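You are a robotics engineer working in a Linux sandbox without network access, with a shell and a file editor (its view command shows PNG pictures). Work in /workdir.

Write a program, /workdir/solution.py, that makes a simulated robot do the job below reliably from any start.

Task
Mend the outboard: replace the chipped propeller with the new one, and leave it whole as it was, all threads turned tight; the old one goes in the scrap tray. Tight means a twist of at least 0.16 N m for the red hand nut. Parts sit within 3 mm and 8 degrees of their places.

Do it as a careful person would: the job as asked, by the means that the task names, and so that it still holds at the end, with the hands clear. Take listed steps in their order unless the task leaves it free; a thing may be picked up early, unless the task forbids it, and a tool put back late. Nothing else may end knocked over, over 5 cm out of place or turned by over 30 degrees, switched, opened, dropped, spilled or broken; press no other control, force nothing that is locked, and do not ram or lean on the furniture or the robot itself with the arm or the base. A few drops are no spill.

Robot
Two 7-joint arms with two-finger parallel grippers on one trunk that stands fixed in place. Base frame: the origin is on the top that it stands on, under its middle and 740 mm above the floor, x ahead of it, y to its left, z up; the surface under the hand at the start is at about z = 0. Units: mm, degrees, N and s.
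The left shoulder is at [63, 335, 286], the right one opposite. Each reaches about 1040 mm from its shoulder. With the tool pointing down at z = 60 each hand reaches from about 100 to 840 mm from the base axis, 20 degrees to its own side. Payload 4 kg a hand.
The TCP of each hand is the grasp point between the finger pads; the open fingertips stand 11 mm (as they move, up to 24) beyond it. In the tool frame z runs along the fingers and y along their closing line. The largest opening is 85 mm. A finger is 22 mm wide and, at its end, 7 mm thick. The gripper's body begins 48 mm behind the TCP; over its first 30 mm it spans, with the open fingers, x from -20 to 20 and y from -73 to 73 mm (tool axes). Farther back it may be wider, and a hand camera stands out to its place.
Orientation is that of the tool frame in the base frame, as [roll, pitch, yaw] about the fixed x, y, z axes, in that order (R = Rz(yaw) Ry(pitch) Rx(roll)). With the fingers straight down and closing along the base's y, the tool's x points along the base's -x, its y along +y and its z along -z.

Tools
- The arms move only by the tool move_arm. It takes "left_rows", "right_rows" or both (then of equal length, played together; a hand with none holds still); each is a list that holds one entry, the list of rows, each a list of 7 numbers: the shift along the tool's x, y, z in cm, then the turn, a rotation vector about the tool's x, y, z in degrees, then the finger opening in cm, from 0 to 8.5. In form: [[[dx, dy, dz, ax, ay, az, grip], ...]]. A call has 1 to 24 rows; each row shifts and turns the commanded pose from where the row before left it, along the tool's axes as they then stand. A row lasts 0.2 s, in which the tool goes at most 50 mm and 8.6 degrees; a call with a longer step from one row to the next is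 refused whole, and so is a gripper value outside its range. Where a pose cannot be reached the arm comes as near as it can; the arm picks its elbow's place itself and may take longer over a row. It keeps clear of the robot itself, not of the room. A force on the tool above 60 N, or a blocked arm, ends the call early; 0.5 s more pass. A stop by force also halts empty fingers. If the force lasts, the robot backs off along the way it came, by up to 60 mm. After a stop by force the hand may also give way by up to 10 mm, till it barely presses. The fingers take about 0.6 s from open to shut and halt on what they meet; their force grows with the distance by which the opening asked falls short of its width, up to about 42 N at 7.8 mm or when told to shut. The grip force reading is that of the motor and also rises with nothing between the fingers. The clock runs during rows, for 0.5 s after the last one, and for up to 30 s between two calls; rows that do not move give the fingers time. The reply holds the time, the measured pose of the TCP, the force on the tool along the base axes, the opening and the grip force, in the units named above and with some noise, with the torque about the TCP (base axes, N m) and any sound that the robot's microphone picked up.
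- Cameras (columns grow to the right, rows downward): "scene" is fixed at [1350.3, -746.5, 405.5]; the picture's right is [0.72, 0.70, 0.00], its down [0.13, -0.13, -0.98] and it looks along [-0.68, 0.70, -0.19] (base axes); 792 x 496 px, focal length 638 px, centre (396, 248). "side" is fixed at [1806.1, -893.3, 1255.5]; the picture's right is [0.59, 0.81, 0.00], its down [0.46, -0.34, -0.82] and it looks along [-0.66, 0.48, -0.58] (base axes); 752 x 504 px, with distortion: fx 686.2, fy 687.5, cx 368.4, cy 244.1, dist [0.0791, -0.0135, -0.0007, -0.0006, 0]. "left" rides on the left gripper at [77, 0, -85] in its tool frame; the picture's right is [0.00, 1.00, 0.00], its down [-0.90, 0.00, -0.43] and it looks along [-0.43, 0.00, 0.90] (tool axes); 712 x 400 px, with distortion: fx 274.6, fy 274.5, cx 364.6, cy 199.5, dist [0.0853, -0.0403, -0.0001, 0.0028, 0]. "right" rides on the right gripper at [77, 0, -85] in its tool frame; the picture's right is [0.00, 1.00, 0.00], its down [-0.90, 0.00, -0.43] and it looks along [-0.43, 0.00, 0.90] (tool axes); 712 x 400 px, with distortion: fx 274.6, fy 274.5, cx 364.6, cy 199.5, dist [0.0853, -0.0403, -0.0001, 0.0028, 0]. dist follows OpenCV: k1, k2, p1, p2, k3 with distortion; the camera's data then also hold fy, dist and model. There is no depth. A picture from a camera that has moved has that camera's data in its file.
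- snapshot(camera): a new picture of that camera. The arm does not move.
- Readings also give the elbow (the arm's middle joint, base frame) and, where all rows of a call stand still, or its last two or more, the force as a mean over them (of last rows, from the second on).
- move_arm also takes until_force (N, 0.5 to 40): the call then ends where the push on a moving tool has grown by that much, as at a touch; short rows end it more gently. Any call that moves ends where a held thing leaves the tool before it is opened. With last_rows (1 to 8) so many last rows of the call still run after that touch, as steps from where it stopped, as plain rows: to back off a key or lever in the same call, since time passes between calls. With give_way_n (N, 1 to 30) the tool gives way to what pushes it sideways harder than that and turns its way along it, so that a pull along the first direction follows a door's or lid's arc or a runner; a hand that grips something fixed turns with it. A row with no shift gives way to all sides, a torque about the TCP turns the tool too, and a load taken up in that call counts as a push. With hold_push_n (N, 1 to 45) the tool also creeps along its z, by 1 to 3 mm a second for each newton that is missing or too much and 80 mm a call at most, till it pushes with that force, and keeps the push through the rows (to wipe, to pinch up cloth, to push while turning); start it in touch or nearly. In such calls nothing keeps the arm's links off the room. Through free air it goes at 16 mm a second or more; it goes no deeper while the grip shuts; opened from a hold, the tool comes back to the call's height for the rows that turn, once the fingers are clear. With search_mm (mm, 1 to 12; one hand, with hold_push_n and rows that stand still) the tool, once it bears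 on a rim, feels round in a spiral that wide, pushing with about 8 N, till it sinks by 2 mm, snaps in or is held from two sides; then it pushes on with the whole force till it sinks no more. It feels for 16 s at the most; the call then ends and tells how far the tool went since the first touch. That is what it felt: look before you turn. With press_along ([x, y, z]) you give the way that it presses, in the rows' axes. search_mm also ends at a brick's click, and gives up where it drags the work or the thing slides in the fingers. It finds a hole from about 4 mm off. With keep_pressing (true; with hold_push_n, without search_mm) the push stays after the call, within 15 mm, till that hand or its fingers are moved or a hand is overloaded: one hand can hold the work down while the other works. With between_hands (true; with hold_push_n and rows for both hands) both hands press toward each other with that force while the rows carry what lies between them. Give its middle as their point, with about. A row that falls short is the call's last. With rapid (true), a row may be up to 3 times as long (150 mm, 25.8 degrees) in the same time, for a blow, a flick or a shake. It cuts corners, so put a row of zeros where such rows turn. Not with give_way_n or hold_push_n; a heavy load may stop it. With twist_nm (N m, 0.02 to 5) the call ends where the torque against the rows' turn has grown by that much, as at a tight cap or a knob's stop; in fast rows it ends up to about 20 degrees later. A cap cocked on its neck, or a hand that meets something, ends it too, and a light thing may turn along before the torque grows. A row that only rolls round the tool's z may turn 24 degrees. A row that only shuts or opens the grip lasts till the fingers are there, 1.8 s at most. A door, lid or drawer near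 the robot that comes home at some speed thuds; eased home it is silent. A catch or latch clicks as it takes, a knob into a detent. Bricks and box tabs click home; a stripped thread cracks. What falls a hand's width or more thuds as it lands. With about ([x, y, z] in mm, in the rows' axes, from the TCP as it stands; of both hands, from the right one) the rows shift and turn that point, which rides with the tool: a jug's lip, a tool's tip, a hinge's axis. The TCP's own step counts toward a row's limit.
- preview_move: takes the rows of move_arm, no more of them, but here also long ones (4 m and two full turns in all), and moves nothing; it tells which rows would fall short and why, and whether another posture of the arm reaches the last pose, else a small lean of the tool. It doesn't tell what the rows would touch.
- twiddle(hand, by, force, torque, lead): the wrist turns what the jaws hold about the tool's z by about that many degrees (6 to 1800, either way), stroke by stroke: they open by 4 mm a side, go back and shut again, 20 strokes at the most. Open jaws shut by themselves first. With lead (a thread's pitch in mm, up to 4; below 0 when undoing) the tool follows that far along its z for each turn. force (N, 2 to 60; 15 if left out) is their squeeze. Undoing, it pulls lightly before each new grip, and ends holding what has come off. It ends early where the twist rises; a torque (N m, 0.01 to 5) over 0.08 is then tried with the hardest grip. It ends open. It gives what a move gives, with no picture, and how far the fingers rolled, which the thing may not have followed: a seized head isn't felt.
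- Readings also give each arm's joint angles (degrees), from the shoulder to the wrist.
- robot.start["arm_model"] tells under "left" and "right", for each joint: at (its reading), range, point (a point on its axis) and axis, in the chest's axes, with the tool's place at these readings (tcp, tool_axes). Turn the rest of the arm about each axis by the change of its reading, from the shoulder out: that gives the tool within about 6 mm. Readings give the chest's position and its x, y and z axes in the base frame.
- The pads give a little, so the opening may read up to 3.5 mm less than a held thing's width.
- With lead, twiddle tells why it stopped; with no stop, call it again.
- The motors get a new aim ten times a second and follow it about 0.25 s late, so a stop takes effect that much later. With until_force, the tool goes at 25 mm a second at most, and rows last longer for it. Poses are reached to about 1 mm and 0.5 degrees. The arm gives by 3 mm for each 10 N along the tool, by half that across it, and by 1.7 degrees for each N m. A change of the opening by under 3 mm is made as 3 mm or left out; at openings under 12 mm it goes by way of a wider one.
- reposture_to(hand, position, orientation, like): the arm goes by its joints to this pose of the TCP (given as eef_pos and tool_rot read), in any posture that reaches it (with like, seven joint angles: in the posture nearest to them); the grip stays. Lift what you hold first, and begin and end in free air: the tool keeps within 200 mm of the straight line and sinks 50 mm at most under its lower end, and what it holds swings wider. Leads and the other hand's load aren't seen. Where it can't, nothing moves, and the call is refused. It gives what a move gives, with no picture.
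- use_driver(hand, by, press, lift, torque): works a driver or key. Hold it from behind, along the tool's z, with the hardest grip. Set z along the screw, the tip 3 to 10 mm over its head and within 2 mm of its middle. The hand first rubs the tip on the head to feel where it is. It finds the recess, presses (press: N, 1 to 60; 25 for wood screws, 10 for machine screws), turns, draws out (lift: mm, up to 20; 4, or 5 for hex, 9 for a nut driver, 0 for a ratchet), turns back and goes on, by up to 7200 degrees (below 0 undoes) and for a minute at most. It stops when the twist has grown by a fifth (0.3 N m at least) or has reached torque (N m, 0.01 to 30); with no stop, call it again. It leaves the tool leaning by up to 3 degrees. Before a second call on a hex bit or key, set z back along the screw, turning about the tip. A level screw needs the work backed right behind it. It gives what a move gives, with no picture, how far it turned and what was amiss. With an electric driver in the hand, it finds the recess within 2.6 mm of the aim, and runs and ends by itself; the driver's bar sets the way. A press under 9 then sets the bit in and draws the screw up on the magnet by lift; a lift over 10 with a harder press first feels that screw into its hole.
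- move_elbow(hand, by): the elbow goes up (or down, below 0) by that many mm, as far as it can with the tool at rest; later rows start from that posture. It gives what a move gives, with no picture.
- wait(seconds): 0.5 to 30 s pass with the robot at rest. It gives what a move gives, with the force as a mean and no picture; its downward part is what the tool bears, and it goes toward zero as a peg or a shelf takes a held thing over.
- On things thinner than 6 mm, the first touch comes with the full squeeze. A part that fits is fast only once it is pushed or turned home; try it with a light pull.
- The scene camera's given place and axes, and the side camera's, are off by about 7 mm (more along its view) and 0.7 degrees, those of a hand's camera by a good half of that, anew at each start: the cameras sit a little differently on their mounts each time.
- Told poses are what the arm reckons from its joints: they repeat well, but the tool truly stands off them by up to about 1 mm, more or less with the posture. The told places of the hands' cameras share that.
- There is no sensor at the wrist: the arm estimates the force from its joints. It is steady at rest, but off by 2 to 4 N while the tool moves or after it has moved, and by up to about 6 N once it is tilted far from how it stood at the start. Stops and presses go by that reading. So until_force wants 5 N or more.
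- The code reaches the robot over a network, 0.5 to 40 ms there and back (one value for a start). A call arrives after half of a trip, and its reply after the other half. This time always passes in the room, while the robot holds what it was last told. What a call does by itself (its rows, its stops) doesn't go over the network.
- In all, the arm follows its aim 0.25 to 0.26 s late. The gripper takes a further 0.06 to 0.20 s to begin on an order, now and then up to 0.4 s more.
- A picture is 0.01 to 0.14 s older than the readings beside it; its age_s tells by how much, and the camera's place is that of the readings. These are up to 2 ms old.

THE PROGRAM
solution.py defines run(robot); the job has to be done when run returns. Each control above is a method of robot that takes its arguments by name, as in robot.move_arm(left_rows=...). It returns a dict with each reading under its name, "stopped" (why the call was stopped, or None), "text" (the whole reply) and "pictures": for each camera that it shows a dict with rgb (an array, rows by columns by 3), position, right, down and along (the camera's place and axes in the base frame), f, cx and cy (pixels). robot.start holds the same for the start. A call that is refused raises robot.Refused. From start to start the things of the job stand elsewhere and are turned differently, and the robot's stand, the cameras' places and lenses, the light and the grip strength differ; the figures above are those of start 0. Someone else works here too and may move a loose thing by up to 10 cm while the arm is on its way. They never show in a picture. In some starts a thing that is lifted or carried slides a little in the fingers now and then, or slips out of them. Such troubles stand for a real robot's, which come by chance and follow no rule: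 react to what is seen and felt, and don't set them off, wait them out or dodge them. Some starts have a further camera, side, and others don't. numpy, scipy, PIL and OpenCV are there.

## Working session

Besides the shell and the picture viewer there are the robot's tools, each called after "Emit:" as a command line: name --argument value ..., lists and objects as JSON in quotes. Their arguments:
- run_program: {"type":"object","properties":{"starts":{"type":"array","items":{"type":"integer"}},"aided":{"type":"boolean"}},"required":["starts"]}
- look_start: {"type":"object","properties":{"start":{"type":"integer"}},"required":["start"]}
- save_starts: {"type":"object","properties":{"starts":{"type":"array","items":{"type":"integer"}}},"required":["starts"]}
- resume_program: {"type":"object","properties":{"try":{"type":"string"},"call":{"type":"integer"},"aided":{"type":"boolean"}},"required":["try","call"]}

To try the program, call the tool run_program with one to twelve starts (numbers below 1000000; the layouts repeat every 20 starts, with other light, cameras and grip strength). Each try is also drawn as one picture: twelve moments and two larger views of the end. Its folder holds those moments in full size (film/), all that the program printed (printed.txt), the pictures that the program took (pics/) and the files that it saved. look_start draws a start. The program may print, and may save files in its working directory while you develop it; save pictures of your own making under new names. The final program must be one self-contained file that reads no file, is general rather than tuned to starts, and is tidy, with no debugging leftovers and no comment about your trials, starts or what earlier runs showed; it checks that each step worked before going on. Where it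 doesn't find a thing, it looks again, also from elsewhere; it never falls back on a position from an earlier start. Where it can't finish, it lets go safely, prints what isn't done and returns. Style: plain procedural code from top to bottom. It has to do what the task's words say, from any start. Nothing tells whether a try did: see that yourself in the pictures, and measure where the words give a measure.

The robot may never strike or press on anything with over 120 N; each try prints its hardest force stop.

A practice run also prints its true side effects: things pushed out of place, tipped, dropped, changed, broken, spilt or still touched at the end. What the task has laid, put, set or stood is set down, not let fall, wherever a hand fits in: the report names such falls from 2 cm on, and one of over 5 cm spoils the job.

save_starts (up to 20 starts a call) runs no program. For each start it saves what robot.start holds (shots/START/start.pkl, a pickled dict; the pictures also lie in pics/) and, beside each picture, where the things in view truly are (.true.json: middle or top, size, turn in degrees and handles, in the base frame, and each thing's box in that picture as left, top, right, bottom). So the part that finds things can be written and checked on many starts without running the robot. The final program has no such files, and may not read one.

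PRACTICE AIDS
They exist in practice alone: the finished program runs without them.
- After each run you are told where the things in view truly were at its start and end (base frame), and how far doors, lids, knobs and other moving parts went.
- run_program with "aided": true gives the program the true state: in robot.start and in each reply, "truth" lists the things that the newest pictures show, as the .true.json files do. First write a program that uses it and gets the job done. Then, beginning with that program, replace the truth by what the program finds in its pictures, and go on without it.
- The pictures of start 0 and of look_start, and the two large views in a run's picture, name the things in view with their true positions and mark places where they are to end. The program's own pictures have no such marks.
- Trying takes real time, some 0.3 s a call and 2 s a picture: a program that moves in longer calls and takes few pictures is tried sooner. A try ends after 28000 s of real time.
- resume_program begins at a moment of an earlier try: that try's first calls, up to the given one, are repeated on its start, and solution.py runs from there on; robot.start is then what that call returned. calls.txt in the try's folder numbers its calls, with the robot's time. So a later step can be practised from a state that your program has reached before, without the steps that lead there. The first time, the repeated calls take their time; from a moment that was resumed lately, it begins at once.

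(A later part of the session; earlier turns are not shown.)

```bash
cd /workdir; cat dev/src/d_plan.py dev/src/e_look.py
```

```text
# ---------------------------------------------------------------- keeping clear

def solids(without=None):
    """What stands on the top, as upright boxes with round corners: x, y, turn, half sizes, rounding, bottom, top."""
    shaft, yaw = S['shaft'], S['stand_yaw']
    boxes = [(*(shaft + (start + end) / 2 * bearing(yaw + 90)), yaw, half, (end - start) / 2, 0, 0, top)
             for half, start, end, top in STAND] + [(*shaft, 0, 0, 0, 6, 0, SHAFT_TOP)]
    middle, yaw = S['tray']
    boxes += [(*middle, yaw, TRAY_HALF, TRAY_HALF, 0, 0, TRAY_FLOOR)]
    boxes += [(*(middle + TRAY_HALF * bearing(a)), a, 0, TRAY_HALF, 5, 0, TRAY_RIM) for a in yaw + np.arange(4) * 90]
    for name, place in S['places'].items():
        if name != without and place:
            (x, y, z), up = place['at'], place['up']
            boxes.append((x, y, 0, 0, 0, WIDTH[name] / 2 + 2, z - depth(name, up), z + depth(name, -up)))
            for turn in (-93, 27, 147) if name in PROPELLERS else ():
                out, thick = frame(up) @ above(52 * bearing(place['yaw'] + turn), -7), 13 + 35 * math.hypot(*up[:2])
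                boxes.append((x + out[0], y + out[1], math.degrees(math.atan2(out[1], out[0])), 8, 0, 28,
                              z + out[2] - thick, z + out[2] + thick))
    return np.array(boxes, float)


def gaps(points, boxes):
    """How far each point is from each box, seen from above."""
    dx, dy = (np.asarray(points)[..., None, k] - boxes[:, k] for k in (0, 1))
    cos, sin = np.cos(np.radians(boxes[:, 2])), np.sin(np.radians(boxes[:, 2]))
    x, y = abs(dx * cos + dy * sin) - boxes[:, 3], abs(dy * cos - dx * sin) - boxes[:, 4]
    return np.hypot(np.maximum(x, 0), np.maximum(y, 0)) - boxes[:, 5]


def floor_at(xy):
    """The level of the board, the tray's floor or the top there."""
    boxes = solids()
    return boxes[:, 7].max(initial=0, where=(gaps(xy, boxes) <= 0) & np.isin(boxes[:, 7], (BOARD_TOP, TRAY_FLOOR)))


def obstacles(without=None):
    """The height of everything on the top as it now stands, leaving out one part."""
    boxes = solids(without)
    return np.maximum(S['heights'] * S['table'], ((gaps(GRID, boxes) < 4) * boxes[:, 7]).max(axis=2))


def surroundings(without=None, floor=0.0):
    """The known boxes that rise above a floor, and for each level how far each cell is from anything else."""
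    boxes, heights = solids(without), S['heights'] * S['table']
    return boxes[boxes[:, 7] > floor + 2], np.array([ndimage.distance_transform_edt(heights <= z) * CELL
                                                     for z in np.arange(0, TALLEST + 20, CELL)])


def box_clearance(boxes, points):
    return np.max([gaps(points, boxes), boxes[:, 6] - points[:, 2:], points[:, 2:] - boxes[:, 7]], axis=0).min()


def hand_points(gap):
    """Points on the outside of the hand, in the tool's frame; the first twenty lie on the fingers."""
    tip, half = fingertip(gap), gap / 2
    finger = [(half + 1, tip), (half + 8, tip), (half + 13, -8), (half + 26, -32), (half + 31, -50)]
    points = [(x, side * y, z) for x in (-11, 11) for side in (-1, 1) for y, z in finger]
    points += [(x, y, -48) for x in (-20, 20) for y in (-20, 20)]
    points += [(*(52 * bearing(a)), z) for a in range(0, 360, 45) for z in (-80, -140, -200, -260, -320)]
    points += [(x, y, z) for x in (60, 92) for y in (-22, 22) for z in (-70, -105)]
    return np.array(points, float)


def hand_at(point, heading, tilt, gap):
    """Points on the hand at a pose, and round the forearm where it leaves the wrist."""
    axes = tool_axes(heading, tilt)
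    return point + np.vstack([hand_points(gap) @ axes.T, circle(95, 40, 8) - HAND * axes[:, 2]])


def clearance(room, hand, point, heading, tilt, gap, run_in=0.0):
    """The room that a hand has as it comes down and then in along its fingers to a pose; none if out of reach."""
    back = -run_in * tool_axes(heading, tilt)[:, 2]
    if not all(arm_plan(point + shift, heading, tilt, hand) for shift in (0, back, back + 50 * UP)):
        return -1.0
    way = [0 * back, back / 2] + [back + rise * UP for rise in (0, 40, 80, 120)]
    points = (hand_at(point, heading, tilt, gap) + np.array(way)[:, None]).reshape(-1, 3)
    where = np.c_[np.maximum(points[:, 2] - 3, 0), points[:, :2] - GRID[0, 0]] / CELL
    return min(box_clearance(room[0], points), ndimage.map_coordinates(room[1], where.T, order=1, mode='nearest').min())


def grip_point(name, place, heading, tilt=0.0):
    """Where the TCP is when the jaws hold a part: a propeller by the end of its hub, the others as low as they can."""
    at, up, lean = place['at'], place['up'], 11 * math.sin(math.radians(tilt))
    if name in PROPELLERS:
        tips = at + up * (13 if up[2] > 0 else -16) + 0.5 * abs(lean) * UP
    else:
        tips = at + (1.7 + abs(lean) - depth(name, up)) * UP
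    return tips + above(0.8 * lean * bearing(heading), 0) - fingertip(WIDTH[name]) * tool_axes(heading, tilt)[:, 2]


def hang(heading, tilt=0.0):
    """From the TCP to the middle of the held part."""
    return tool_axes(heading, tilt) @ S['hang']


def way_to(goal, heading, tilt, margin):
    """Stops that lead up, round the shoulder over everything on the way, and down to the goal."""
    start, (heading0, tilt0) = pose()[0], attitude()
    if np.linalg.norm((goal - start)[:2]) < 10 and abs(heading - heading0) < 5 and abs(tilt - tilt0) < 5:
        return [(goal, heading, tilt)]
    hub, held = SHOULDER[S['hand']][:2], S['held']
    heights = ndimage.maximum_filter(obstacles(held), size=5)
    ends = np.array([(np.linalg.norm(p[:2] - hub), azimuth(p), p[2], *stance)
                     for p, stance in ((start, (heading0, tilt0)), (goal, (heading, tilt)))])
    way = np.linspace(*ends, 2 + int(np.linalg.norm((goal - start)[:2]) // 15))
    needs = []
    for reach, swing, _, *stance in way:
        points = hand_at(0, *stance, WIDTH[held] if held else S['grip'][S['hand']])
        if held:
            underside = np.vstack([circle(share * RADIUS[held], -HEIGHT[held] / 2, 12) for share in (0, 0.5, 1)])
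            points = np.vstack([points, underside + hang(*stance) - SLIDE * UP])
        needs.append(np.max(heights[cell(hub + reach * bearing(swing) + points[:, :2])] - points[:, 2]) + margin)
    stops = []
    for index in [*range(0, len(way) - 1, 5), len(way) - 1]:
        reach, swing, level, *stance = way[index]
        point = above(hub + reach * bearing(swing), max(level, *needs[max(index - 5, 0):]))
        while point[2] > level + 5 and not arm_plan(point, *stance, S['hand']) and reach > 400:
            point[2] -= 5
        stops.append((point, *stance))
    return stops + [(goal, heading, tilt)]


def travel(goal, heading, tilt=0.0):
    """Takes the hand to a pose in free air; where that fails it tries again higher up, then in a fresh posture."""
    for attempt in range(3):
        raise_elbow()
        stopped = play(route(way_to(goal, heading, tilt, 12 + 40 * attempt), 40))
        check_hold()
        if not stopped and 3 < np.linalg.norm(pose()[0] - goal) < 30:
            raise_elbow()
            stopped = move(goal, heading, tilt)
        if not stopped and np.linalg.norm(pose()[0] - goal) < 8 and abs(attitude()[0] - heading) < 5:
            return
        move(pose()[0] + 30 * UP)
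        if attempt:
            unwind()
    raise Stuck('the hand did not get through to %s' % np.round(goal))


def check_hold():
    if S['held'] and (reading('finger_gap') < 5 or 'left the tool' in (S['last']['stopped'] or '')):
        raise Lost()


# ---------------------------------------------------------------- looking round

def look():
    """A picture from the camera of the hand in use, with what its own fingers and their load hide marked."""
    hand = S['hand']
    pic = develop(S['robot'].snapshot(camera=hand)['pictures'][hand])
    pic['position'], pic['axes'] = remount(pic['position'], pic['axes'], S['mount'][hand])
    p, axes = pose()
    fingers = hand_points(reading('finger_gap'))[:20]
    pic['hidden'] = np.zeros_like(pic['top'])
    for side in (-1, 1):
        corners = project(pic, p + fingers[side * fingers[:, 1] > 0] @ axes.T).astype(np.int32)
        cv2.fillConvexPoly(pic['hidden'], cv2.convexHull(corners[corners[:, 0] > -5000]), 1)
    for name in ('cap', 'ring', 'old', 'new'):
        pic[name] *= 1 - pic['hidden']
    if S['held']:
        load = shape(pic, S['held'], p + axes @ S['hang'], axes @ S['axis'])[0]
        cv2.fillConvexPoly(pic['hidden'], load.astype(np.int32), 1)
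    return pic


def rest_pose():
    return REST * (1, SIDE[S['hand']], 1), 90.0 * SIDE[S['hand']]


def withdraw():
    """Takes the empty hand up and out of the way."""
    goal, heading = rest_pose()
    move(above(pose()[0], max(pose()[0][2], 300)))
    travel(goal, heading)


def use(hand):
    if hand != S['hand']:
        withdraw()
        S['hand'] = hand


def survey():
    """Maps the top from above and finds the outboard, the tray and the likely places of the new propeller."""
    pics = [develop(S['robot'].start['pictures'][hand]) for hand in SIDE]
    for S['hand'] in SIDE:
        swing_to(*rest_pose())
        pics.append(look())
    for x, y in ((480, 200), (300, 120), (540, 400)):
        for S['hand'] in SIDE:
            move(np.array([x, y * SIDE[S['hand']], 440.0]))
            pics.append(look())
            move(*rest_pose())
        for pic in pics:
            carve(pic)
        S['table'] = table_outline()
        S['shaft'], S['tray'] = find_stack(pics), find_tray(pics)
        if S['shaft'] is not None and S['tray'] and propeller_guesses(pics, 'new'):
            return pics
    raise Stuck('the outboard, the tray and the new propeller were not all seen')


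def choose_hand(places):
    """The hand whose shoulder lies at the most comfortable distance from these places."""
    return min(SIDE, key=lambda hand: sum((np.linalg.norm(xy - SHOULDER[hand][:2]) - 430) ** 2 for xy in places))


def calibrate():
    """Looks at the cap from all round, which tells where the shaft is and how the hand's camera sits."""
    hand, side, level = S['hand'], SIDE[S['hand']], SEAT['cap'] + HEIGHT['cap'] / 2
    swing, views, pics = azimuth(S['shaft']), [], []
    move(above((pose()[0][:2] + S['shaft']) / 2, 400), swing + 90 * side)
    for z, turn in ((290, 90), (290, 0), (290, -90), (245, -90), (245, 90)):
        if z < 290 and len(views) < 2:
            raise Stuck('the cap on the shaft was not made out')
        raise_elbow()
        if pics:
            play(roll_rows(attitude()[0] - swing - turn * side))
        settle(above(S['shaft'], z), swing + turn * side, within=1.5)
        pics.append(look())
        centre, match = fit(pics[-1], 'cap', above(S['shaft'], level), 12 if views else 30, deep=8)
        if match > 0.27:
            told = remount(pics[-1]['position'], pics[-1]['axes'], -S['mount'][hand])
            views.append((*told, pics[-1]['axes'] @ (centre - pics[-1]['position'])))
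            S['mount'][hand], S['shaft'] = solve_mount(views, level)
    return pics[:3]


def on_shaft(name, lift=0.0):
    return {'at': above(S['shaft'], SEAT[name] + HEIGHT[name] / 2 + lift), 'up': UP, 'yaw': S['stand_yaw'],
            'mounted': True}


def get_bearings():
    """Finds everything that the job needs, and keeps in the map only what else stands on the top."""
    pics = survey()
    S['hand'] = S['worker'] = choose_hand([S['shaft'], propeller_guesses(pics, 'new')[0]])
    for pic in calibrate():
        carve(pic)
        pics.append(pic)
    S['stand_yaw'] = find_stand_yaw(pics)
    S['work'] = azimuth(S['shaft']) + wrap(S['stand_yaw'] + 15 - azimuth(S['shaft']), 30)
    S['places'] = {name: on_shaft(name) for name in ('cap', 'nut', 'ring', 'spacer', 'old')}
    S['heights'][(gaps(GRID, solids()).min(axis=2) < 28) | (distance_to(S['shaft']) < 100)] = 0
    guess = above(propeller_guesses(pics, 'new')[0], HEIGHT['new'] / 2)
    look_again('new', guess)
    for at in (guess, S['places']['new']['at']):
        if np.linalg.norm(at - S['places']['new']['at']) < 130:
            S['heights'][distance_to(at) < 105] = 0
    S['places']['new']['fresh'] = False


def viewpoint(room, hand, target, heading, lowest):
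    """The nearest place from which a hand's camera has a free sight of a point, or None."""
    axes = tool_axes(heading)
    offsets = np.mgrid[-240:241:60, -240:241:60, lowest:400:40].reshape(3, -1).T
    ahead, aside, high = ((offsets @ axes + CAMERA) * (1, 1, -1)).T
    in_picture = (ahead > -0.03 * high) & (ahead < 0.6 * high) & (abs(aside) < 0.7 * high)
    for offset in sorted(offsets[in_picture], key=np.linalg.norm):
        sight = offset + axes @ CAMERA
        line = target + np.linspace(25 * sight / np.linalg.norm(sight), sight, 25)
        if box_clearance(room[0], line) > 5 and clearance(room, hand, target + offset, heading, 0, 85) > 25:
            return target + offset
    return None


def pictures_of(target, lowest):
    """Up to three pictures of a point from different sides, by the hand that gets the most of them."""
    room, plans = surroundings(), []
    for hand in sorted(SIDE, key=lambda hand: hand != S['worker']):
        views = {}
        for turn in (90, -90, 0, 45, -45, 120, -120):
            heading = azimuth(target, hand) + turn
            point = viewpoint(room, hand, target, heading, lowest) if len(views) < 3 else None
            if point is not None:
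                views[heading] = point
        plans.append((hand, views))
    hand, views = max(plans, key=lambda plan: len(plan[1]))
    pics = []
    if views:
        use(hand)
        S['grip'][hand] = 85
    for heading in sorted(views, reverse=bool(attitude()[0] > azimuth(target))):
        travel(views[heading], heading)
        pics.append(look())
        carve(pics[-1])
    return pics


def is_free(name, at):
    """Whether no other part is known to be at a place."""
    return all(other == name or not place or np.linalg.norm(place['at'] - at) > (40 if other in PROPELLERS else 9)
               for other, place in S['places'].items())


def examine(name, near, pointing=UP):
    """Looks closely at a place; if the part is there, notes how it lies. `pointing` is its axis as last known."""
    pics = pictures_of(near, 80)
    if len(pics) < 2:
        return False
    place = dict(fit_pose(pics, name, near), yaw=0.0, fresh=True)
    at, up = place['at'], place['up']
    if name == 'nut' and not (shows_brass(pics, place) if up[2] > 0.7 else up @ pointing >= 0):
        place['up'] = -up
    if abs(up[2]) > math.cos(math.radians(9)):
        place['up'] = np.sign(place['up'][2]) * UP
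        if abs(at[2] - HEIGHT[name] / 2 - floor_at(at)) < 5:
            at[2] = floor_at(at) + HEIGHT[name] / 2
    clearness = 1.0
    if name in PROPELLERS:
        place['yaw'], clearness = max((blade_yaw(pic, name, place) for pic in pics), key=lambda seen: seen[1])
    boxes = solids()
    support = boxes[:, 7].max(initial=0, where=gaps(at, boxes) < RADIUS[name])
    if place['match'] > 0.24 and clearness > 0.3 and -7 < at[2] - depth(name, up) < support + 8 and is_free(name, at):
        S['places'][name] = place
        S['heights'][distance_to(at) < WIDTH[name] / 2 + 12] = 0
        return True
    return False


def find(name, near):
    """Searches for a part, first round a point, then round the outboard, then all over the top."""
    S['places'][name], tried = None, []
    round_stand = [S['shaft'] + spin('z', S['stand_yaw'])[:2, :2] @ xy for xy in ((-70, 60), (70, 60), (0, -130))]
    all_over = sorted(GRID[::25, ::25][S['table'][::25, ::25]], key=lambda xy: np.linalg.norm(xy - near[:2]))
    for spot in [near, *round_stand, *all_over]:
        pics = pictures_of(above(spot, 20), 240)
        if pics and name == 'old':
            S['tray'] = find_tray(pics, S['tray']) or S['tray']
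        limit = len(tried) + 3
        for at, match in sorted((seen for pic in pics for seen in scan(pic, name)), key=lambda seen: -seen[1]):
            new = all(np.linalg.norm(at - other) > 18 for other in tried)
            if match > 0.2 and len(tried) < limit and new and is_free(name, at):
                tried.append(at)
                if examine(name, at):
                    return
    raise Stuck('the %s was not found' % TITLE[name])


def look_again(name, near, pointing=UP):
    """Makes sure of where and how a part lies that should be near a point."""
    S['places'][name] = None
    if not examine(name, near, pointing):
        find(name, near)
```

```bash
cd /workdir; cat dev/src/f_steps.py
```

```text
# ---------------------------------------------------------------- taking and setting down

def opening(name):
    return WIDTH[name] + 24


def stands_right(name, place):
    return place['up'][2] == 1 or place['up'][2] == -1 and name in EITHER_WAY_UP


def grips(name, wanted):
    """The ways to take a part and, if need be, to set it down better: cost, hand, heading, tilt, gap and end tilt.

    A lying part is righted by taking it at one tilt and setting it down at another; an overturned nut takes two goes."""
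    place = S['places'][name]
    up, slant = place['up'], math.hypot(*place['up'][:2])
    square = math.degrees(math.atan2(up[1], up[0])) if slant else place['yaw'] + 15
    for hand, turn, tilt in itertools.product(SIDE, range(-120, 121, 10), {wanted, -45, -25, 0, 20, 35, 50}):
        swing = azimuth(place['at'], hand)
        heading = swing + wrap(square - swing, 30) + turn
        along, across = up[:2] @ bearing(heading), abs(up[:2] @ bearing(heading + 90))
        pitch = math.degrees(math.atan2(along, up[2]))
        pitch = wrap(pitch - 45, 360 if name in ('cap', 'nut') else 180) + 45
        end = tilt + (90 if pitch > 140 else pitch)
        cost = 0.01 * abs(turn) + 0.02 * abs(tilt - wanted) + 3 * (hand != S['worker'])
        if stands_right(name, place):
            cost += 4 * ((hand, tilt) != (S['worker'], wanted)) + (turn % 30 > 0)
        elif across < 0.2 and -55 < end < 70:
            cost += 10 * across + 0.1 * max(end - 50, 0) + 0.1 * abs(tilt) * (not slant and name == 'new')
        else:
            cost, end = cost + 6 + 8 * across * abs(along), tilt
        for gap in (opening(name), WIDTH[name] + 11) if across < 0.2 else (opening(name),):
            yield cost + 2 * (gap < opening(name)), hand, heading, tilt, gap, float(np.clip(end, -45, 56))


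def choose_grip(name, wanted, blocked):
    """The grip with the most room at the least cost, leaving out those in which the hand has met something."""
    place = S['places'][name]
    floor = place['at'][2] - depth(name, place['up'])
    room, best = surroundings(name, floor), (-np.inf, None)
    for cost, hand, heading, tilt, gap, end in sorted(grips(name, wanted)):
        if 12 - cost <= best[0]:
            break
        if not any(abs(wrap(heading - h)) < 15 and tilt == t for h, t in blocked):
            space = clearance(room, hand, grip_point(name, place, heading, tilt), heading, tilt, gap, HOVER)
            if space > 1 and min(space, 12) - cost > best[0]:
                best = (min(space, 12) - cost, (hand, heading, tilt, gap, end))
    if best[1] is None:
        raise Stuck('no hand gets at the %s' % TITLE[name])
    return best[1]


def still_there(name, reach):
    """Checks a part's place in a new picture and puts it right; tells whether the part was seen there."""
    place, pic = S['places'][name], look()
    at, match = fit(pic, name, place['at'], reach, place['up'])
    yaw, clearness = blade_yaw(pic, name, dict(place, at=at)) if name in PROPELLERS else (place['yaw'], 1.0)
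    seen = match > 0.27 and clearness > 0.3
    if seen:
        place.update(at=at, yaw=yaw if reach > 10 else place['yaw'])
    return seen


def approach(name, heading, tilt, gap):
    """Brings the open jaws round a part, looking on the way; tells whether they got there."""
    place, back = S['places'][name], -HOVER * tool_axes(heading, tilt)[:, 2]
    fresh, yaw = place.pop('fresh', False), place['yaw']
    S['grip'][S['hand']] = gap
    travel(grip_point(name, place, heading, tilt) + back, heading, tilt)
    if tilt > -30 and not still_there(name, 14) and not fresh:
        return False
    heading += wrap(place['yaw'] - yaw, 30)
    point = grip_point(name, place, heading, tilt)
    settle(point + back, heading, tilt, within=1.5)
    there = not move(point, heading, tilt, step=10, until_force=10) or np.linalg.norm(pose()[0] - point) < 4
    if there and (tilt < 0 or still_there(name, 7) or fresh):
        settle(grip_point(name, place, heading, tilt), heading, tilt)
        return True
    move(point + back)
    return False


def shut_on(name):
    """Grips a part, and notes how it hangs in the hand."""
    place, (heading, tilt) = S['places'][name], attitude()
    axes = tool_axes(heading, tilt)
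    S['hang'], S['axis'] = axes.T @ (place['at'] - pose()[0]) * (1, 0, 1), axes.T @ place['up']
    S['twist'] = round((place['yaw'] - heading + 15) / 30) * 30 - 15
    jaws(0)
    S['held'] = name
    check_hold()
    if stands_right(name, place) and abs(reading('finger_gap') - WIDTH[name]) > 6:
        raise Lost()


def note_sag():
    """Reads from a picture how far the held part has slid down in the upright fingers."""
    pic, heading = look(), attitude()[0]
    expected = pose()[0] + hang(heading)
    centre, match = fit(pic, S['held'], expected - 2 * UP, 9, deep=7)
    if match > 0.14:
        sight, ahead = centre - pic['position'], above(bearing(heading), 0)
        level = pic['position'][2] + sight[2] * ((expected - pic['position']) @ ahead) / (sight @ ahead)
        S['hang'][2] -= np.clip(level - expected[2], -14, 8) * (abs(level - expected[2]) > 1.5)


def turn_over(name):
    """Passes an overturned propeller to the other hand, which so holds it the right way up."""
    giver, middle, hung = S['hand'], np.array([420.0, 0.0, 450.0]), S['hang']
    taker, sideways = ('left' if giver == 'right' else 'right'), (-90, 90, 90)
    unwind()
    swing_to(middle - hang(-90 * SIDE[giver], 90), -90 * SIDE[giver], 90, sideways)
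    check_hold()
    middle = pose()[0] + pose()[1] @ hung
    S['hand'], S['held'], S['hang'] = taker, None, np.array([0, 0, 13 + fingertip(WIDTH[name])])
    heading = -90 * SIDE[taker]
    point = middle - hang(heading, 90)
    jaws(85)
    swing_to(point + (0, 150 * SIDE[taker], 0), heading, 90, sideways)
    settle(point + (0, 30 * SIDE[taker], 0), heading, 90)
    move(point, step=10, until_force=10)
    jaws(0)
    if abs(reading('finger_gap') - WIDTH[name]) > 6:
        jaws(85)
        giver, taker, S['hang'] = taker, giver, hung
    else:
        S['axis'] = -UP
    S['hand'] = giver
    jaws(85)
    move(pose()[0] + (0, 150 * SIDE[giver], 0))
    swing_to(*rest_pose())
    S['hand'], S['held'] = taker, name
    unwind()
    check_hold()


def take(name, wanted=0.0):
    """Leaves a part upright in the working hand at the wanted tilt; one that lies awkwardly is laid better first."""
    blocked = []
    for _ in range(12):
        place = S['places'][name]
        if place.get('mounted'):
            use(S['worker'])
            return take_off(name, wanted)
        hand, heading, tilt, gap, end = choose_grip(name, wanted, blocked)
        use(hand)
        if not approach(name, heading, tilt, gap):
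            find(name, place['at'])
            blocked = blocked + [(heading, tilt)] if np.linalg.norm(S['places'][name]['at'] - place['at']) < 6 else []
            continue
        shut_on(name)
        move(pose()[0] + 8 * UP)
        back_off()
        check_hold()
        if stands_right(name, place) and (hand, tilt) == (S['worker'], wanted):
            return None
        if name == 'new' and place['up'][2] == -1 and tilt == 0:
            turn_over(name)
        park(name, end)
        unwind()
        look_again(name, S['places'][name]['at'], S['places'][name]['up'])
        blocked = []
    raise Stuck('the %s could not be taken' % TITLE[name])


def lower(z):
    """Goes straight down, slowly at the last, till the load rests; tells how far above the level z that is."""
    for level, step in ((z + 3, 4), (z - 4, 1.2)):
        for _ in range(4):
            before = pose()[0][2]
            stopped = before > level + 0.5 and move(above(pose()[0], level), step=step, until_force=6)
            check_hold()
            if not stopped:
                break
            if pose()[0][2] > before - 1 or pose()[0][2] < z + 1.5:
                return pose()[0][2] - z
    return pose()[0][2] - z


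def release(name, place):
    jaws(opening(name))
    S['held'], S['places'][name] = None, place
    move(pose()[0] + HOVER * UP)


def laid_down(name, xy, floor, heading, tilt):
    """The place of the held part when it is set down at a spot, and where the TCP then is."""
    up = tool_axes(heading, tilt) @ S['axis']
    at = above(xy, floor + depth(name, up))
    point = at - hang(heading, tilt)
    point[2] += max(0.0, floor + 1 - hand_at(point, heading, tilt, WIDTH[name])[:20, 2].min())
    return {'at': at, 'up': np.sign(up[2]) * UP if abs(up[2]) > 0.93 else up, 'yaw': heading + S['twist']}, point


def parking_spot(name, tilt):
    """A free spot on the top near the outboard that the working hand reaches, and the heading to get there with."""
    room, heights = surroundings(name), obstacles(name)
    free, low, inland = (ndimage.distance_transform_edt(m) * CELL for m in (heights == 0, heights < 70, S['table']))
    score = (2 * np.minimum(free, RADIUS[name] + 55) + np.minimum(low, 140) + np.minimum(inland, 220)
             - 0.6 * distance_to(S['shaft']))
    reach = distance_to(SHOULDER[S['worker']])
    usable = (inland > 60) & (GRID[..., 0] > 150) & (reach > 290) & (reach < 650)
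    turns = (0, 30, -30, 60, -60, 90, -90)
    for needed in (30, 12):
        spots = usable & (free > RADIUS[name] + needed + 8)
        for xy in GRID[spots][np.argsort(-score[spots])]:
            for heading in azimuth(xy) + np.array(turns[::-1] if tilt > 40 else turns):
                place, point = laid_down(name, xy, 0, heading, tilt)
                if (place['up'][:2] @ bearing(azimuth(xy)) > -0.2
                        and clearance(room, S['hand'], point, heading, tilt, opening(name)) > needed
                        and arm_plan(point + 110 * UP, heading, tilt, S['hand'])):
                    return xy, heading
    raise Stuck('there is no room to set the %s down' % TITLE[name])


def park(name, tilt=None):
    """Sets the held part down on a bare spot of the top, with the hand at this tilt or as it is."""
    tilt = round(attitude()[1] / 5) * 5 if tilt is None else tilt
    for _ in range(6):
        xy, heading = parking_spot(name, tilt)
        place, point = laid_down(name, xy, 0, heading, tilt)
        travel(point + 110 * UP, heading, tilt)
        pic = look()
        spot = project(pic, above(xy, 0) + np.vstack([circle(r, 0) for r in (8, 16, 24, 32)]))
        if name in PROPELLERS or abs(tilt) > 42 or sample(np.maximum(pic['top'], pic['hidden']), spot).mean() > 0.8:
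            move(point + 20 * UP)
            check_hold()
            if lower(point[2]) < SLIDE + 4:
                return release(name, place)
            move(point + 110 * UP)
        S['heights'][distance_to(xy) < 45] = 60
    raise Stuck('no bare spot was found for the %s' % TITLE[name])


# ---------------------------------------------------------------- working on the shaft

def reach_shaft(name, heading, tilt=0.0):
    """Brings the open jaws round the uppermost part on the shaft."""
    point = grip_point(name, S['places'][name], heading, tilt)
    S['grip'][S['hand']] = opening(name)
    for _ in range(3):
        travel(above(point, max(point[2] + HOVER, SHAFT_TOP + 40)), heading, tilt)
        if not move(point, heading, tilt, step=10, until_force=10) or pose()[0][2] < point[2] + 3:
            return settle(point, heading, tilt)
    raise Stuck('the fingers do not get round the %s' % TITLE[name])


def pull_cap():
    level = pose()[0][2]
    for force in (25, 35, 45):
        play([row()] * 5, hold_push_n=force, press_along=(pose()[1].T @ UP).tolist())
        check_hold()
        if pose()[0][2] > level + 20 and abs(reading('contact_force')[2]) < 10:
            return
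    raise Stuck('the cap does not come off')


def unscrew():
    """Turns the nut back half a turn at a time, till a light pull lifts it."""
    place, start = S['places']['nut'], S['work'] - 90
    reach_shaft('nut', start)
    for _ in range(24):
        jaws(0)
        play([row((0, 0, -PITCH / 16), (0, 0, -22.5))] * 8)
        place['at'][2] = min(place['at'][2] + PITCH / 2, on_shaft('nut', THREAD)['at'][2])
        if place['at'][2] > on_shaft('nut', THREAD - 1)['at'][2]:
            if not move(pose()[0] + 8 * UP, step=2, until_force=8):
                place['loose'] = True
                place['at'][2] += 8
                return
        jaws(WIDTH['nut'] + 14)
        play(roll_rows(180))
        settle(grip_point('nut', place, start), start, within=1)
    raise Stuck('the nut does not come off')


def over_shaft(name, heading, tilt=0.0):
    """Where the TCP is when the held part hangs clear above the shaft's end."""
    return above(S['shaft'], SHAFT_TOP + SLIDE + 8 + HEIGHT[name] / 2) - hang(heading, tilt)


def take_off(name, tilt):
    """Lifts the uppermost part off the shaft."""
    if name == 'nut' and not S['places'][name].get('loose'):
        unscrew()
    else:
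        reach_shaft(name, S['work'], tilt)
    shut_on(name)
    if name == 'cap':
        pull_cap()
    clear = over_shaft(name, *attitude())[2]
    if pose()[0][2] < clear:
        move(above(pose()[0], clear), step=15)
    check_hold()


def thread_on(name):
    """Lowers the held part over the shaft till it rests on what is below it."""
    heading = S['work'] + wrap(S['stand_yaw'] - S['twist'] - S['work'], 120 if name in PROPELLERS else 30)
    place = on_shaft(name, THREAD if name == 'nut' else 0)
    travel(over_shaft(name, heading), heading)
    for _ in range(3):
        note_sag()
        settle(over_shaft(name, heading), heading)
        for feel in range(3):
            if feel:
                play([row()] * 3, hold_push_n=7, search_mm=4)
                check_hold()
            if lower(place['at'][2] - hang(heading)[2]) < 6:
                return dict(place, loose=True)
        move(above(pose()[0], over_shaft(name, heading)[2]), step=15)
        check_hold()
    park(name)
    return None


def tighten():
    """Screws the nut down half a turn at a time; tells whether it came tight at the end of its thread."""
    place, start = S['places']['nut'], S['work'] + 90
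    for stroke in range(20):
        jaws(WIDTH['nut'] + 14)
        play(roll_rows(attitude()[0] - start))
        settle(grip_point('nut', place, start), start, within=1)
        idle = reading('wrist_torque')[2]
        jaws(0)
        count = 8 if stroke < 10 else 24
        stopped = play([row((0, 0, PITCH / 2 / count), (0, 0, 180 / count))] * count, twist_nm=0.35)
        place['at'][2] = max(place['at'][2] - PITCH / 2, on_shaft('nut')['at'][2])
        for _ in range(12 if stopped else 0):
            if reading('wrist_torque')[2] - idle > 0.48:
                place['loose'] = False
                return stroke >= 9
            play([row(turn=(0, 0, 2))])
    return False


def press_cap():
    """Presses on the cap's tip with the shut fingers; tells whether it snapped home."""
    jaws(0)
    tip = above(S['shaft'], SEAT['cap'] + HEIGHT['cap'] + fingertip(0))
    settle(tip + 12 * UP, S['work'])
    S['heard'] = []
    lower(tip[2])
    for _ in range(16):
        if any('snap' in sound for sound in S['heard']) or reading('contact_force')[2] > 50:
            break
        play([row((0, 0, 1))] * 2)
    play([row((0, 0, -20))] * 2)
    return any('snap' in sound for sound in S['heard'])


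def sits_on_shaft(name):
    """Whether the picture from above shows the part at its own level on the shaft."""
    S['grip'][S['hand']] = 85
    for turn in (0, 60):
        travel(above(S['shaft'], SEAT[name] + HEIGHT[name] + 70), S['work'] + turn)
        centre, match = fit(look(), name, on_shaft(name)['at'], 8)
        if match > 0.12 and np.linalg.norm(centre[:2] - S['shaft']) < 3:
            return True
    return False


# ---------------------------------------------------------------- the steps of the job

def set_aside(name):
    far = np.linalg.norm(S['shaft'] - SHOULDER[S['worker']][:2]) > 500
    take(name, 40.0 if name == 'cap' and far and S['places'][name].get('mounted') else 0.0)
    park(name)
    return True


def scrap(name):
    """Sets the chipped propeller down in the middle of the tray."""
    over_tray, heading = {'at': above(S['tray'][0], 80), 'up': UP}, azimuth(S['tray'][0], S['worker'])
    tilt = next((tilt for tilt in range(0, 60, 5)
                 if arm_plan(grip_point(name, over_tray, heading, tilt), heading, tilt, S['worker'])), 60)
    take(name, tilt)
    for _ in range(4):
        S['tray'] = find_tray([look()], S['tray']) or S['tray']
        place, point = laid_down(name, S['tray'][0], TRAY_FLOOR, heading, tilt)
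        if np.linalg.norm((pose()[0] - point)[:2]) < 25:
            move(above(point, pose()[0][2]))
            if lower(point[2]) < SLIDE + 2:
                release(name, place)
                if not still_there(name, 14):
                    look_again(name, place['at'])
                return np.linalg.norm(S['places'][name]['at'] - place['at']) < 20
        travel(point + 42 * UP, heading, tilt)
    park(name)
    return False


def mount(name):
    take(name)
    place = thread_on(name)
    if place is None:
        return False
    S['held'], S['places'][name] = None, place
    fast = tighten() if name == 'nut' else True
    release(name, place)
    if name == 'cap':
        fast = press_cap()
    return fast and sits_on_shaft(name)


def align(name):
    """Turns the propeller on the shaft till its blades stand as the old one's did; tells if they already did."""
    S['grip'][S['hand']] = 85
    travel(above(S['shaft'], SHAFT_TOP + 40), S['work'])
    place = S['places'][name]
    yaw, clearness = blade_yaw(look(), name, place)
    error = wrap(yaw - S['stand_yaw'], 120)
    if abs(error) < 3.5 or clearness < 0.3:
        return True
    heading = S['work'] + wrap(error, 30)
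    reach_shaft(name, heading)
    jaws(0)
    play(roll_rows(error, 5))
    release(name, place)
    return False


def recover(name):
    """Finds a part again that has left the fingers."""
    S['held'] = None
    near = pose()[0]
    jaws(opening(name))
    back_off()
    if np.linalg.norm(near[:2] - S['shaft']) < 60:
        place = on_shaft(name, THREAD if name == 'nut' else 0)
        travel(above(S['shaft'], SEAT[name] + HEIGHT[name] + 70), S['work'])
        centre, match = fit(look(), name, place['at'], 8)
        if match > 0.15 and np.linalg.norm(centre[:2] - S['shaft']) < 4:
            S['places'][name] = dict(place, loose=True)
            return
    find(name, near)


def carry_out(step, name):
    for _ in range(6):
        try:
            if step(name):
                return
        except Lost:
            recover(name)
    raise Stuck('it failed again and again')


def let_go(refused):
    """Sets down whatever the hand still holds and takes the hand clear."""
    try:
        if S['held']:
            park(S['held'])
        jaws(85)
        withdraw()
    except (Stuck, Lost, refused) as trouble:
        print('The hand could not be taken clear:', trouble)


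def run(robot):
    S.clear()
    S.update(robot=robot, last=robot.start, hand='right', held=None, heard=[], places={},
             grip={hand: 85.0 for hand in SIDE}, mount={hand: np.zeros(6) for hand in SIDE},
             heights=np.full(GRID.shape[:2], TALLEST))
    to_do = ([('take off the', set_aside, name) for name in ('cap', 'nut', 'ring', 'spacer')]
             + [('scrap the', scrap, 'old')]
             + [('put on the', mount, name) for name in ('new', 'spacer', 'ring')]
             + [('align the', align, 'new'), ('screw on the', mount, 'nut'), ('press on the', mount, 'cap')])
    try:
        get_bearings()
        while to_do:
            carry_out(*to_do[0][1:])
            to_do.pop(0)
        print('The outboard is mended.')
    except (Stuck, robot.Refused) as trouble:
        print('Stopped:', trouble)
        print('Not done:', '; '.join('%s %s' % (words, TITLE[name]) for words, _, name in to_do))
    let_go(robot.Refused)
```

```bash
cd /workdir; cat dev/src/c_vision.py dev/src/c2_fit.py
```

```text
# ---------------------------------------------------------------- seeing

def lens(pic):
    matrix = np.array([[pic['f'], 0, pic['cx']], [0, pic.get('fy', pic['f']), pic['cy']], [0, 0, 1.0]])
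    return matrix, np.array(pic.get('dist', np.zeros(5)), float)


def project(pic, points):
    """Pixels of points in the base frame; what lies behind or far beside the camera falls off the picture."""
    matrix, (k1, k2, p1, p2, k3) = lens(pic)
    q = (np.asarray(points, float) - pic['position']) @ pic['axes'].T
    depth = np.maximum(q[..., 2], 1e-3)
    x, y = q[..., 0] / depth, q[..., 1] / depth
    r2 = np.minimum(x * x + y * y, 2.6)
    k = 1 + r2 * (k1 + r2 * (k2 + r2 * k3))
    u = x * k + 2 * p1 * x * y + p2 * (r2 + 2 * x * x)
    v = y * k + p1 * (r2 + 2 * y * y) + 2 * p2 * x * y
    uv = np.stack([u * matrix[0, 0] + matrix[0, 2], v * matrix[1, 1] + matrix[1, 2]], -1)
    return np.where(r2[..., None] < 2.6, uv - 0.5, -1e4)


def on_level(pic, pixels, z):
    """Where the rays through these pixels meet the level z."""
    flat = cv2.undistortPoints(np.reshape(pixels, (-1, 1, 2)).astype(float) + 0.5, *lens(pic))[:, 0]
    rays = np.c_[flat, np.ones(len(flat))] @ pic['axes']
    return pic['position'] + rays * (z - pic['position'][2]) / np.minimum(rays[:, 2:], -1e-3)


def sample(image, uv):
    """Values of an image at pixels of any shape; zero off the picture."""
    out = [ndimage.map_coordinates(layer, [uv[..., 1], uv[..., 0]], order=1, output=np.float32)
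           for layer in np.moveaxis(np.atleast_3d(image), 2, 0)]
    return out[0] if image.ndim == 2 else np.stack(out, -1)


def develop(raw):
    """A picture with its colours balanced on the blue top, and masks of the colours that matter."""
    pic = dict(raw, position=np.array(raw['position'], float),
               axes=np.array([raw['right'], raw['down'], raw['along']], float))
    rgb = cv2.GaussianBlur(raw['rgb'].astype(np.float32), (0, 0), 0.7) + 1
    r, g, b = np.moveaxis(rgb, 2, 0)
    bluish = (b > 1.18 * r) & (g > 1.12 * r) & (b > 0.95 * g) & (b > 50)
    if bluish.sum() > 2000:
        rgb *= TOP_COLOUR / np.median(rgb[bluish], axis=0)
    r, g, b = np.moveaxis(rgb, 2, 0)
    warmth = (g - b) / np.maximum(r - b, 1)
    grey = (b < 1.27 * r) & (r < 1.3 * b)
    glare = raw['rgb'][..., :2].min(axis=2) > 245
    masks = {'top': (b > 1.27 * r) & (g > 1.16 * r) & (b < 1.33 * g) & (b > 45),
             'tray': (r > 1.5 * g) & (r > 2 * b) & (r > 115) & (warmth > 0.16) & (warmth < 0.48),
             'wood': (r > 1.4 * b) & (warmth > 0.48) & (warmth < 1.2) & (r > 30),
             'nut': (r > 1.7 * g) & (r > 55) & (warmth < 0.13),
             'cap': (rgb.max(axis=2) < 64) & (abs(r - b) < 14),
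             'spacer': (np.minimum(r, g) > 1.22 * b) & (r > 60) & (r < 1.6 * g) & (g < 1.1 * r) | glare,
             'ring': grey & (g > 62) | glare, 'new': grey & (g > 85) | glare, 'old': grey & (g > 38)}
    pic.update({name: mask.astype(np.float32) for name, mask in masks.items()}, tone=np.log(rgb + 20))
    return pic


def blobs(mask, least):
    """The pixels (column, row) of each connected patch of a mask."""
    labels, _ = ndimage.label(mask)
    found = []
    for index, window in enumerate(ndimage.find_objects(labels), 1):
        rows, columns = np.nonzero(labels[window] == index)
        if len(rows) >= least:
            found.append(np.c_[columns + window[1].start, rows + window[0].start])
    return found


def ground_view(pic, name, z):
    """A mask of the picture laid onto the map's cells at the level z."""
    return sample(pic[name], project(pic, np.dstack([GRID, np.full(GRID.shape[:2], z)])))


def cell(xy):
    index = np.rint((np.asarray(xy)[..., :2] - GRID[0, 0]) / CELL).astype(int)
    return tuple(np.moveaxis(np.clip(index, 0, np.array(GRID.shape[:2]) - 1), -1, 0))


def in_frame(origin, yaw):
    """The map's cells in a frame at `origin`, turned by `yaw`."""
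    return (GRID - origin[:2]) @ spin('z', yaw)[:2, :2]


def distance_to(xy):
    return np.linalg.norm(GRID - np.asarray(xy)[:2], axis=2)


def carve(pic):
    """Lowers the height map wherever the picture shows the bare top behind."""
    clear = cv2.erode(pic['top'], np.ones((3, 3), np.uint8))
    for z in np.arange(0, TALLEST, 15.0):
        open_cells = S['heights'] > z
        points = np.c_[GRID[open_cells], np.full(open_cells.sum(), z)]
        S['heights'][open_cells] = np.where(sample(clear, project(pic, points)) > 0.9, z, S['heights'][open_cells])


def table_outline():
    """The cells of the top: all within the outline of its largest bare patch."""
    bare = ndimage.binary_opening(S['heights'] == 0, iterations=2)
    cells = np.vstack([b for b in blobs(bare, 200)] or [np.zeros((1, 2), int)])
    return cv2.fillConvexPoly(np.zeros(bare.shape, np.uint8), cv2.convexHull(cells.astype(np.int32)), 1) > 0


def find_stack(pics):
    """Where the red nut on the shaft is, as most pictures agree."""
    level = SEAT['nut'] + 8
    seen = []
    for index, pic in enumerate(pics):
        for patch in blobs(cv2.dilate(pic['nut'], np.ones((3, 3), np.uint8)), 25):
            points = on_level(pic, patch, level)
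            middle = points.mean(axis=0)
            width = np.ptp(patch, axis=0).max() * np.linalg.norm(middle - pic['position']) / pic['f']
            if 22 < width < 85 and S['heights'][cell(middle)] > 0 and S['table'][cell(middle)]:
                seen.append((index, middle[:2]))
    best = []
    for _, xy in seen:
        group = {index: other for index, other in seen if np.linalg.norm(other - xy) < 28}
        if len(group) > len(best):
            best = list(group.values())
    return np.median(best, axis=0) if len(best) >= 2 else None


def find_stand_yaw(pics):
    """The turn of the stand's wooden board about the shaft."""
    wood = sum(ground_view(pic, 'wood', BOARD_TOP) - ground_view(pic, 'top', BOARD_TOP) for pic in pics)
    scores = []
    for yaw in range(360):
        x, y = np.moveaxis(in_frame(S['shaft'], yaw), 2, 0)
        inside = np.minimum(STAND[0][0] - abs(x), np.minimum(y - STAND[0][1], STAND[0][2] - y))
        scores.append((np.clip(inside / CELL + 0.5, 0, 1) * wood).sum())
    return float(np.argmax(ndimage.gaussian_filter1d(scores, 1.5, mode='wrap')))


def find_tray(pics, earlier=None):
    """Middle and turn of the orange tray; where the pictures leave it open, as near to `earlier` as they allow."""
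    levels = (TRAY_FLOOR, TRAY_RIM)
    orange = sum(np.minimum(*(ground_view(pic, 'tray', z) for z in levels)) for pic in pics) * S['table']
    bare = sum(np.maximum(*(ground_view(pic, 'top', z) for z in levels)) for pic in pics)
    evidence = ((orange - bare) / np.maximum(orange + bare, 1)).astype(np.float32)

    def square(offsets, yaw):
        return np.clip((TRAY_HALF - abs(offsets @ spin('z', yaw)[:2, :2]).max(axis=2)) / CELL + 0.5, 0, 1)

    def pull(xy, yaw):
        if earlier is None:
            return 0
        return 0.15 * np.linalg.norm(xy - earlier[0], axis=-1) + 0.3 * abs(wrap(yaw - earlier[1], 90))

    best, offsets = (60, None), np.moveaxis(np.mgrid[-20:21, -20:21], 0, 2) * CELL
    for yaw in range(0, 90, 3):
        kernel = square(offsets, yaw).astype(np.float32)
        score = cv2.filter2D(evidence, -1, kernel, borderType=cv2.BORDER_CONSTANT) - pull(GRID, yaw)
        if score.max() > best[0]:
            best = (score.max(), np.r_[GRID.reshape(-1, 2)[score.argmax()], yaw])
    if best[1] is None:
        return None
    fine = optimize.minimize(lambda q: pull(q[:2], q[2]) - (square(GRID - q[:2], q[2]) * evidence).sum(), best[1],
                             method='Nelder-Mead',
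                             options={'initial_simplex': best[1] + np.diag([5, 5, 2, 0])[:, :3], 'xatol': 0.5}).x
    return fine[:2], fine[2]


def circle(radius, z, count=36):
    turns = np.linspace(0, 2 * np.pi, count, endpoint=False)
    return np.c_[radius * np.cos(turns), radius * np.sin(turns), np.full(count, z)]


def outline(pic, points):
    """The convex outline of some points in the picture, as evenly spaced pixels."""
    corners = cv2.convexHull(project(pic, points).astype(np.float32))[:, 0]
    corners = np.vstack([corners, corners[:1]])
    run = np.r_[0, np.cumsum(np.linalg.norm(np.diff(corners, axis=0), axis=1))]
    return np.stack([np.interp(np.linspace(0, run[-1], 60, endpoint=False), run, c) for c in corners.T], 1)


def direction(lean, towards):
    """The unit vector that leans that far from the vertical."""
    return above(math.sin(math.radians(lean)) * bearing(towards), math.cos(math.radians(lean)))


def frame(up):
    """Axes whose z is `up`."""
    towards = spin('z', math.degrees(math.atan2(up[1], up[0])))
    return towards @ spin('y', math.degrees(math.acos(np.clip(up[2], -1, 1)))) @ towards.T


def depth(name, up):
    """How far a part's lowest point lies below its middle when its axis points along `up`."""
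    return max(r * math.hypot(*up[:2]) - (z - HEIGHT[name] / 2) * up[2] for r, z in PROFILE[name])


def shape(pic, name, centre, up):
    """The closed curves along which a part shows edges: its outline first, then the circles on the face in view."""
    base, axes, end = centre - up * HEIGHT[name] / 2, frame(up), int((pic['position'] - centre) @ up > 0)
    body = np.vstack([circle(r, z) for r, z in PROFILE[name]])
    faces = [circle(r, HEIGHT[name] * end) for r in MARKS[name][end]]
    return [outline(pic, base + body @ axes.T)] + [project(pic, base + face @ axes.T) for face in faces]


def best_shift(pic, name, curves, reach):
    """The shift in pixels that lays a part's curves best on edges round its colour, and how well they then match."""
    def patch(image, uv):
        return cv2.getRectSubPix(image, (2 * reach + 1, 2 * reach + 1), tuple(map(float, uv)))

    def contrast(uv, step):
        return (np.square(patch(pic['tone'], uv + step) - patch(pic['tone'], uv - step)).sum(axis=2) + 1e-4) ** 0.25

    edges = []
    for curve in curves:
        tangents = np.roll(curve, -1, 0) - np.roll(curve, 1, 0)
        for uv, along in zip(curve, tangents / (np.linalg.norm(tangents, axis=1)[:, None] + 1e-9)):
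            edges.append(contrast(uv, np.array([along[1], -along[0]])) - contrast(uv, along))
    areas = [cv2.contourArea(curve.astype(np.float32)) for curve in curves]
    face = curves[1] if name in PROPELLERS or name in ('ring', 'spacer') and areas[1] > 0.5 * areas[0] else curves[0]
    colour = np.mean([patch(pic[name], uv) for uv in 0.75 * face[::2] + 0.25 * face.mean(axis=0)], axis=0)
    match = np.mean(edges, axis=0) * np.clip(2 * colour - 0.5, 0, 1)
    v, u = np.add(np.unravel_index(match[1:-1, 1:-1].argmax(), (2 * reach - 1,) * 2), 1)
    fine = [np.clip((c - a) / (2 * (2 * b - a - c) + 1e-6), -1, 1)
            for a, b, c in (match[v, u - 1:u + 2], match[v - 1:v + 2, u])]
    return np.array([u, v]) + fine - reach, match[v, u]


def in_view(pic, point, margin=12):
    rows, columns = pic['top'].shape
    u, v = project(pic, point)
    return margin < u < columns - margin and margin < v < rows - margin


def fit(pic, name, centre, within, up=UP, deep=0):
    """Moves a part's middle to where it matches the picture best, and tells how well that is.

    It keeps its level, unless `deep` lets it go that far along the line of sight as well."""
    def shifted(middle, reach):
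        if not in_view(pic, middle):
            return middle, 0.0
        shift, match = best_shift(pic, name, shape(pic, name, middle, up), reach)
        return on_level(pic, project(pic, middle) + shift, middle[2])[0], match

    distance = np.linalg.norm(centre - pic['position'])
    centre = shifted(centre, int(within * pic['f'] / distance) + 2)[0]
    sight = (centre - pic['position']) / distance
    trials = [shifted(centre + further * sight, 3 + deep) for further in range(-deep, deep + 1)]
    return max(trials, key=lambda trial: trial[1])


def blades(yaw):
    """Points all over a propeller's three blades, from its middle."""
    along, across, _ = np.vstack([circle(size, 0, 18) for size in (0.3, 0.6, 0.8, 0.95)]).T
    chord = 27.5 * across - 3.4 * along
    blade = np.c_[51 + 34 * along, 0.949 * chord, 0.316 * chord - 7]
    blade = blade[np.linalg.norm(blade[:, :2], axis=1) > 32]
    return np.vstack([blade @ spin('z', yaw - 93 + turn).T for turn in (0, 120, 240)])


def blade_yaw(pic, name, place):
    """A propeller's turn, and how clearly its blades show."""
    evidence, axes = pic[name] - pic['top'], frame(place['up'])
    cover = [sample(evidence, project(pic, place['at'] + blades(yaw) @ axes.T)).mean() for yaw in range(120)]
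    cover = ndimage.gaussian_filter1d(cover, 3, mode='wrap')
    return float(cover.argmax()), np.ptp(cover) * (cover.max() > 0.4)


def scan(pic, name):
    """The places on the top where the picture seems to show a part, upright or lying, each with its match."""
    lying = {'cap': [direction(110, towards) for towards in range(0, 360, 45)], 'old': [], 'new': []}
    ups = [UP] + lying.get(name, [direction(90, towards) for towards in range(0, 180, 45)])
    coloured = ndimage.maximum_filter(ground_view(pic, name, 0.7 * HEIGHT[name]), size=5) > 0.9
    near = distance_to(pic['position']) < 1.3 * pic['position'][2]
    spots = GRID[::5, ::5][(coloured & near & ndimage.binary_dilation(S['table'], iterations=3))[::5, ::5]]
    return [max((fit(pic, name, above(xy, floor_at(xy) + depth(name, up)), 30, up) for up in ups),
                key=lambda trial: trial[1]) for xy in spots]


def crossing(pics, fits, guess):
    """The point nearest to the lines of sight from each picture through the middle fitted in it."""
    left, right = 1e-3 * np.eye(3), 1e-3 * guess
    for pic, (centre, match) in zip(pics, fits):
        sight = (centre - pic['position']) / np.linalg.norm(centre - pic['position'])
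        across = (np.eye(3) - np.outer(sight, sight)) * match ** 2
        left, right = left + across, right + across @ centre
    return np.linalg.solve(left, right)


def fit_pose(pics, name, near):
    """Middle and axis of a part that lies anyhow near a point, and how well they match these pictures."""
    def trial(up, centre, within):
        centre = crossing(pics, [fit(pic, name, centre, within, up) for pic in pics], centre)
        return {'at': centre, 'up': up, 'match': np.mean([fit(pic, name, centre, 0, up)[1] for pic in pics])}

    def refined(place):
        for step in (10, 5, 5):
            ups = [frame(place['up']) @ direction(step, towards) for towards in range(0, 360, 60)]
            place = max((trial(up, place['at'], 3) for up in ups + [place['up']]), key=lambda other: other['match'])
        return place

    ups = [direction(lean, towards) for lean in range(0, 91 if name in ('nut', 'ring', 'spacer') else 181, 22)
           for towards in np.linspace(0, 360, 1 + int(14 * math.sin(math.radians(lean))), endpoint=False)]
    rough = sorted((trial(up, near, 30 if name in PROPELLERS else 18) for up in ups), key=lambda place: -place['match'])
    return max(map(refined, rough[:4]), key=lambda place: place['match'])


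def shows_brass(pics, place):
    """Whether the nut's face that looks along the place's axis bears the broad brass ring of its upper side."""
    ring = place['at'] + circle(6.4, HEIGHT['nut'] / 2) @ frame(place['up']).T
    return np.mean([sample(pic['nut'], project(pic, ring)).mean() for pic in pics]) < 0.45


def propeller_guesses(pics, name):
    """The places on the top that look most like a propeller of this colour, the likeliest first."""
    own, bare = (sum(ground_view(pic, mask, 20) for pic in pics) for mask in (name, 'top'))
    evidence = ((own - bare) / np.maximum(own + bare, 1) * S['table']).astype(np.float32)
    offsets = np.moveaxis(np.mgrid[-11:12, -11:12], 0, 2) * CELL
    away = np.linalg.norm(offsets, axis=2)
    scores = []
    for yaw in range(0, 120, 15):
        body = (np.linalg.norm(offsets[:, :, None] - blades(yaw)[:, :2], axis=3).min(axis=2) < 5) | (away < 34)
        around = ~body & (away < 110)
        scores.append(cv2.filter2D(evidence, -1, (body / body.sum() - around / around.sum()).astype(np.float32)))
    score = np.max(scores, axis=0) * (distance_to(S['shaft']) > 110)
    peaks = (score == ndimage.maximum_filter(score, size=13)) & (score > 0.5)
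    return [xy for _, xy in sorted(zip(-score[peaks], GRID[peaks].tolist()))]


def remount(position, axes, error):
    """A camera's place and axes, put right by the error of its mount: three shifts and three turns."""
    return position + error[:3] @ axes, Rotation.from_rotvec(error[3:], degrees=True).as_matrix() @ axes


def solve_mount(views, z):
    """The error of the hand camera's mount and the place of a thing at the level z that was seen in these views."""
    def misfit(unknown):
        terms = [unknown[:3] / 3, unknown[3:6] / 0.4]
        for position, axes, seen in views:
            position, axes = remount(position, axes, unknown[:6])
            miss = axes @ (above(unknown[6:], z) - position) - seen
            sight = seen / np.linalg.norm(seen)
            terms += [np.cross(miss, sight) / 0.3, [miss @ sight / 3]]
        return np.concatenate(terms)

    position, axes, seen = views[-1]
    best = optimize.least_squares(misfit, np.r_[np.zeros(6), (position + seen @ axes)[:2]], loss='soft_l1').x
    return best[:6], best[6:]
```

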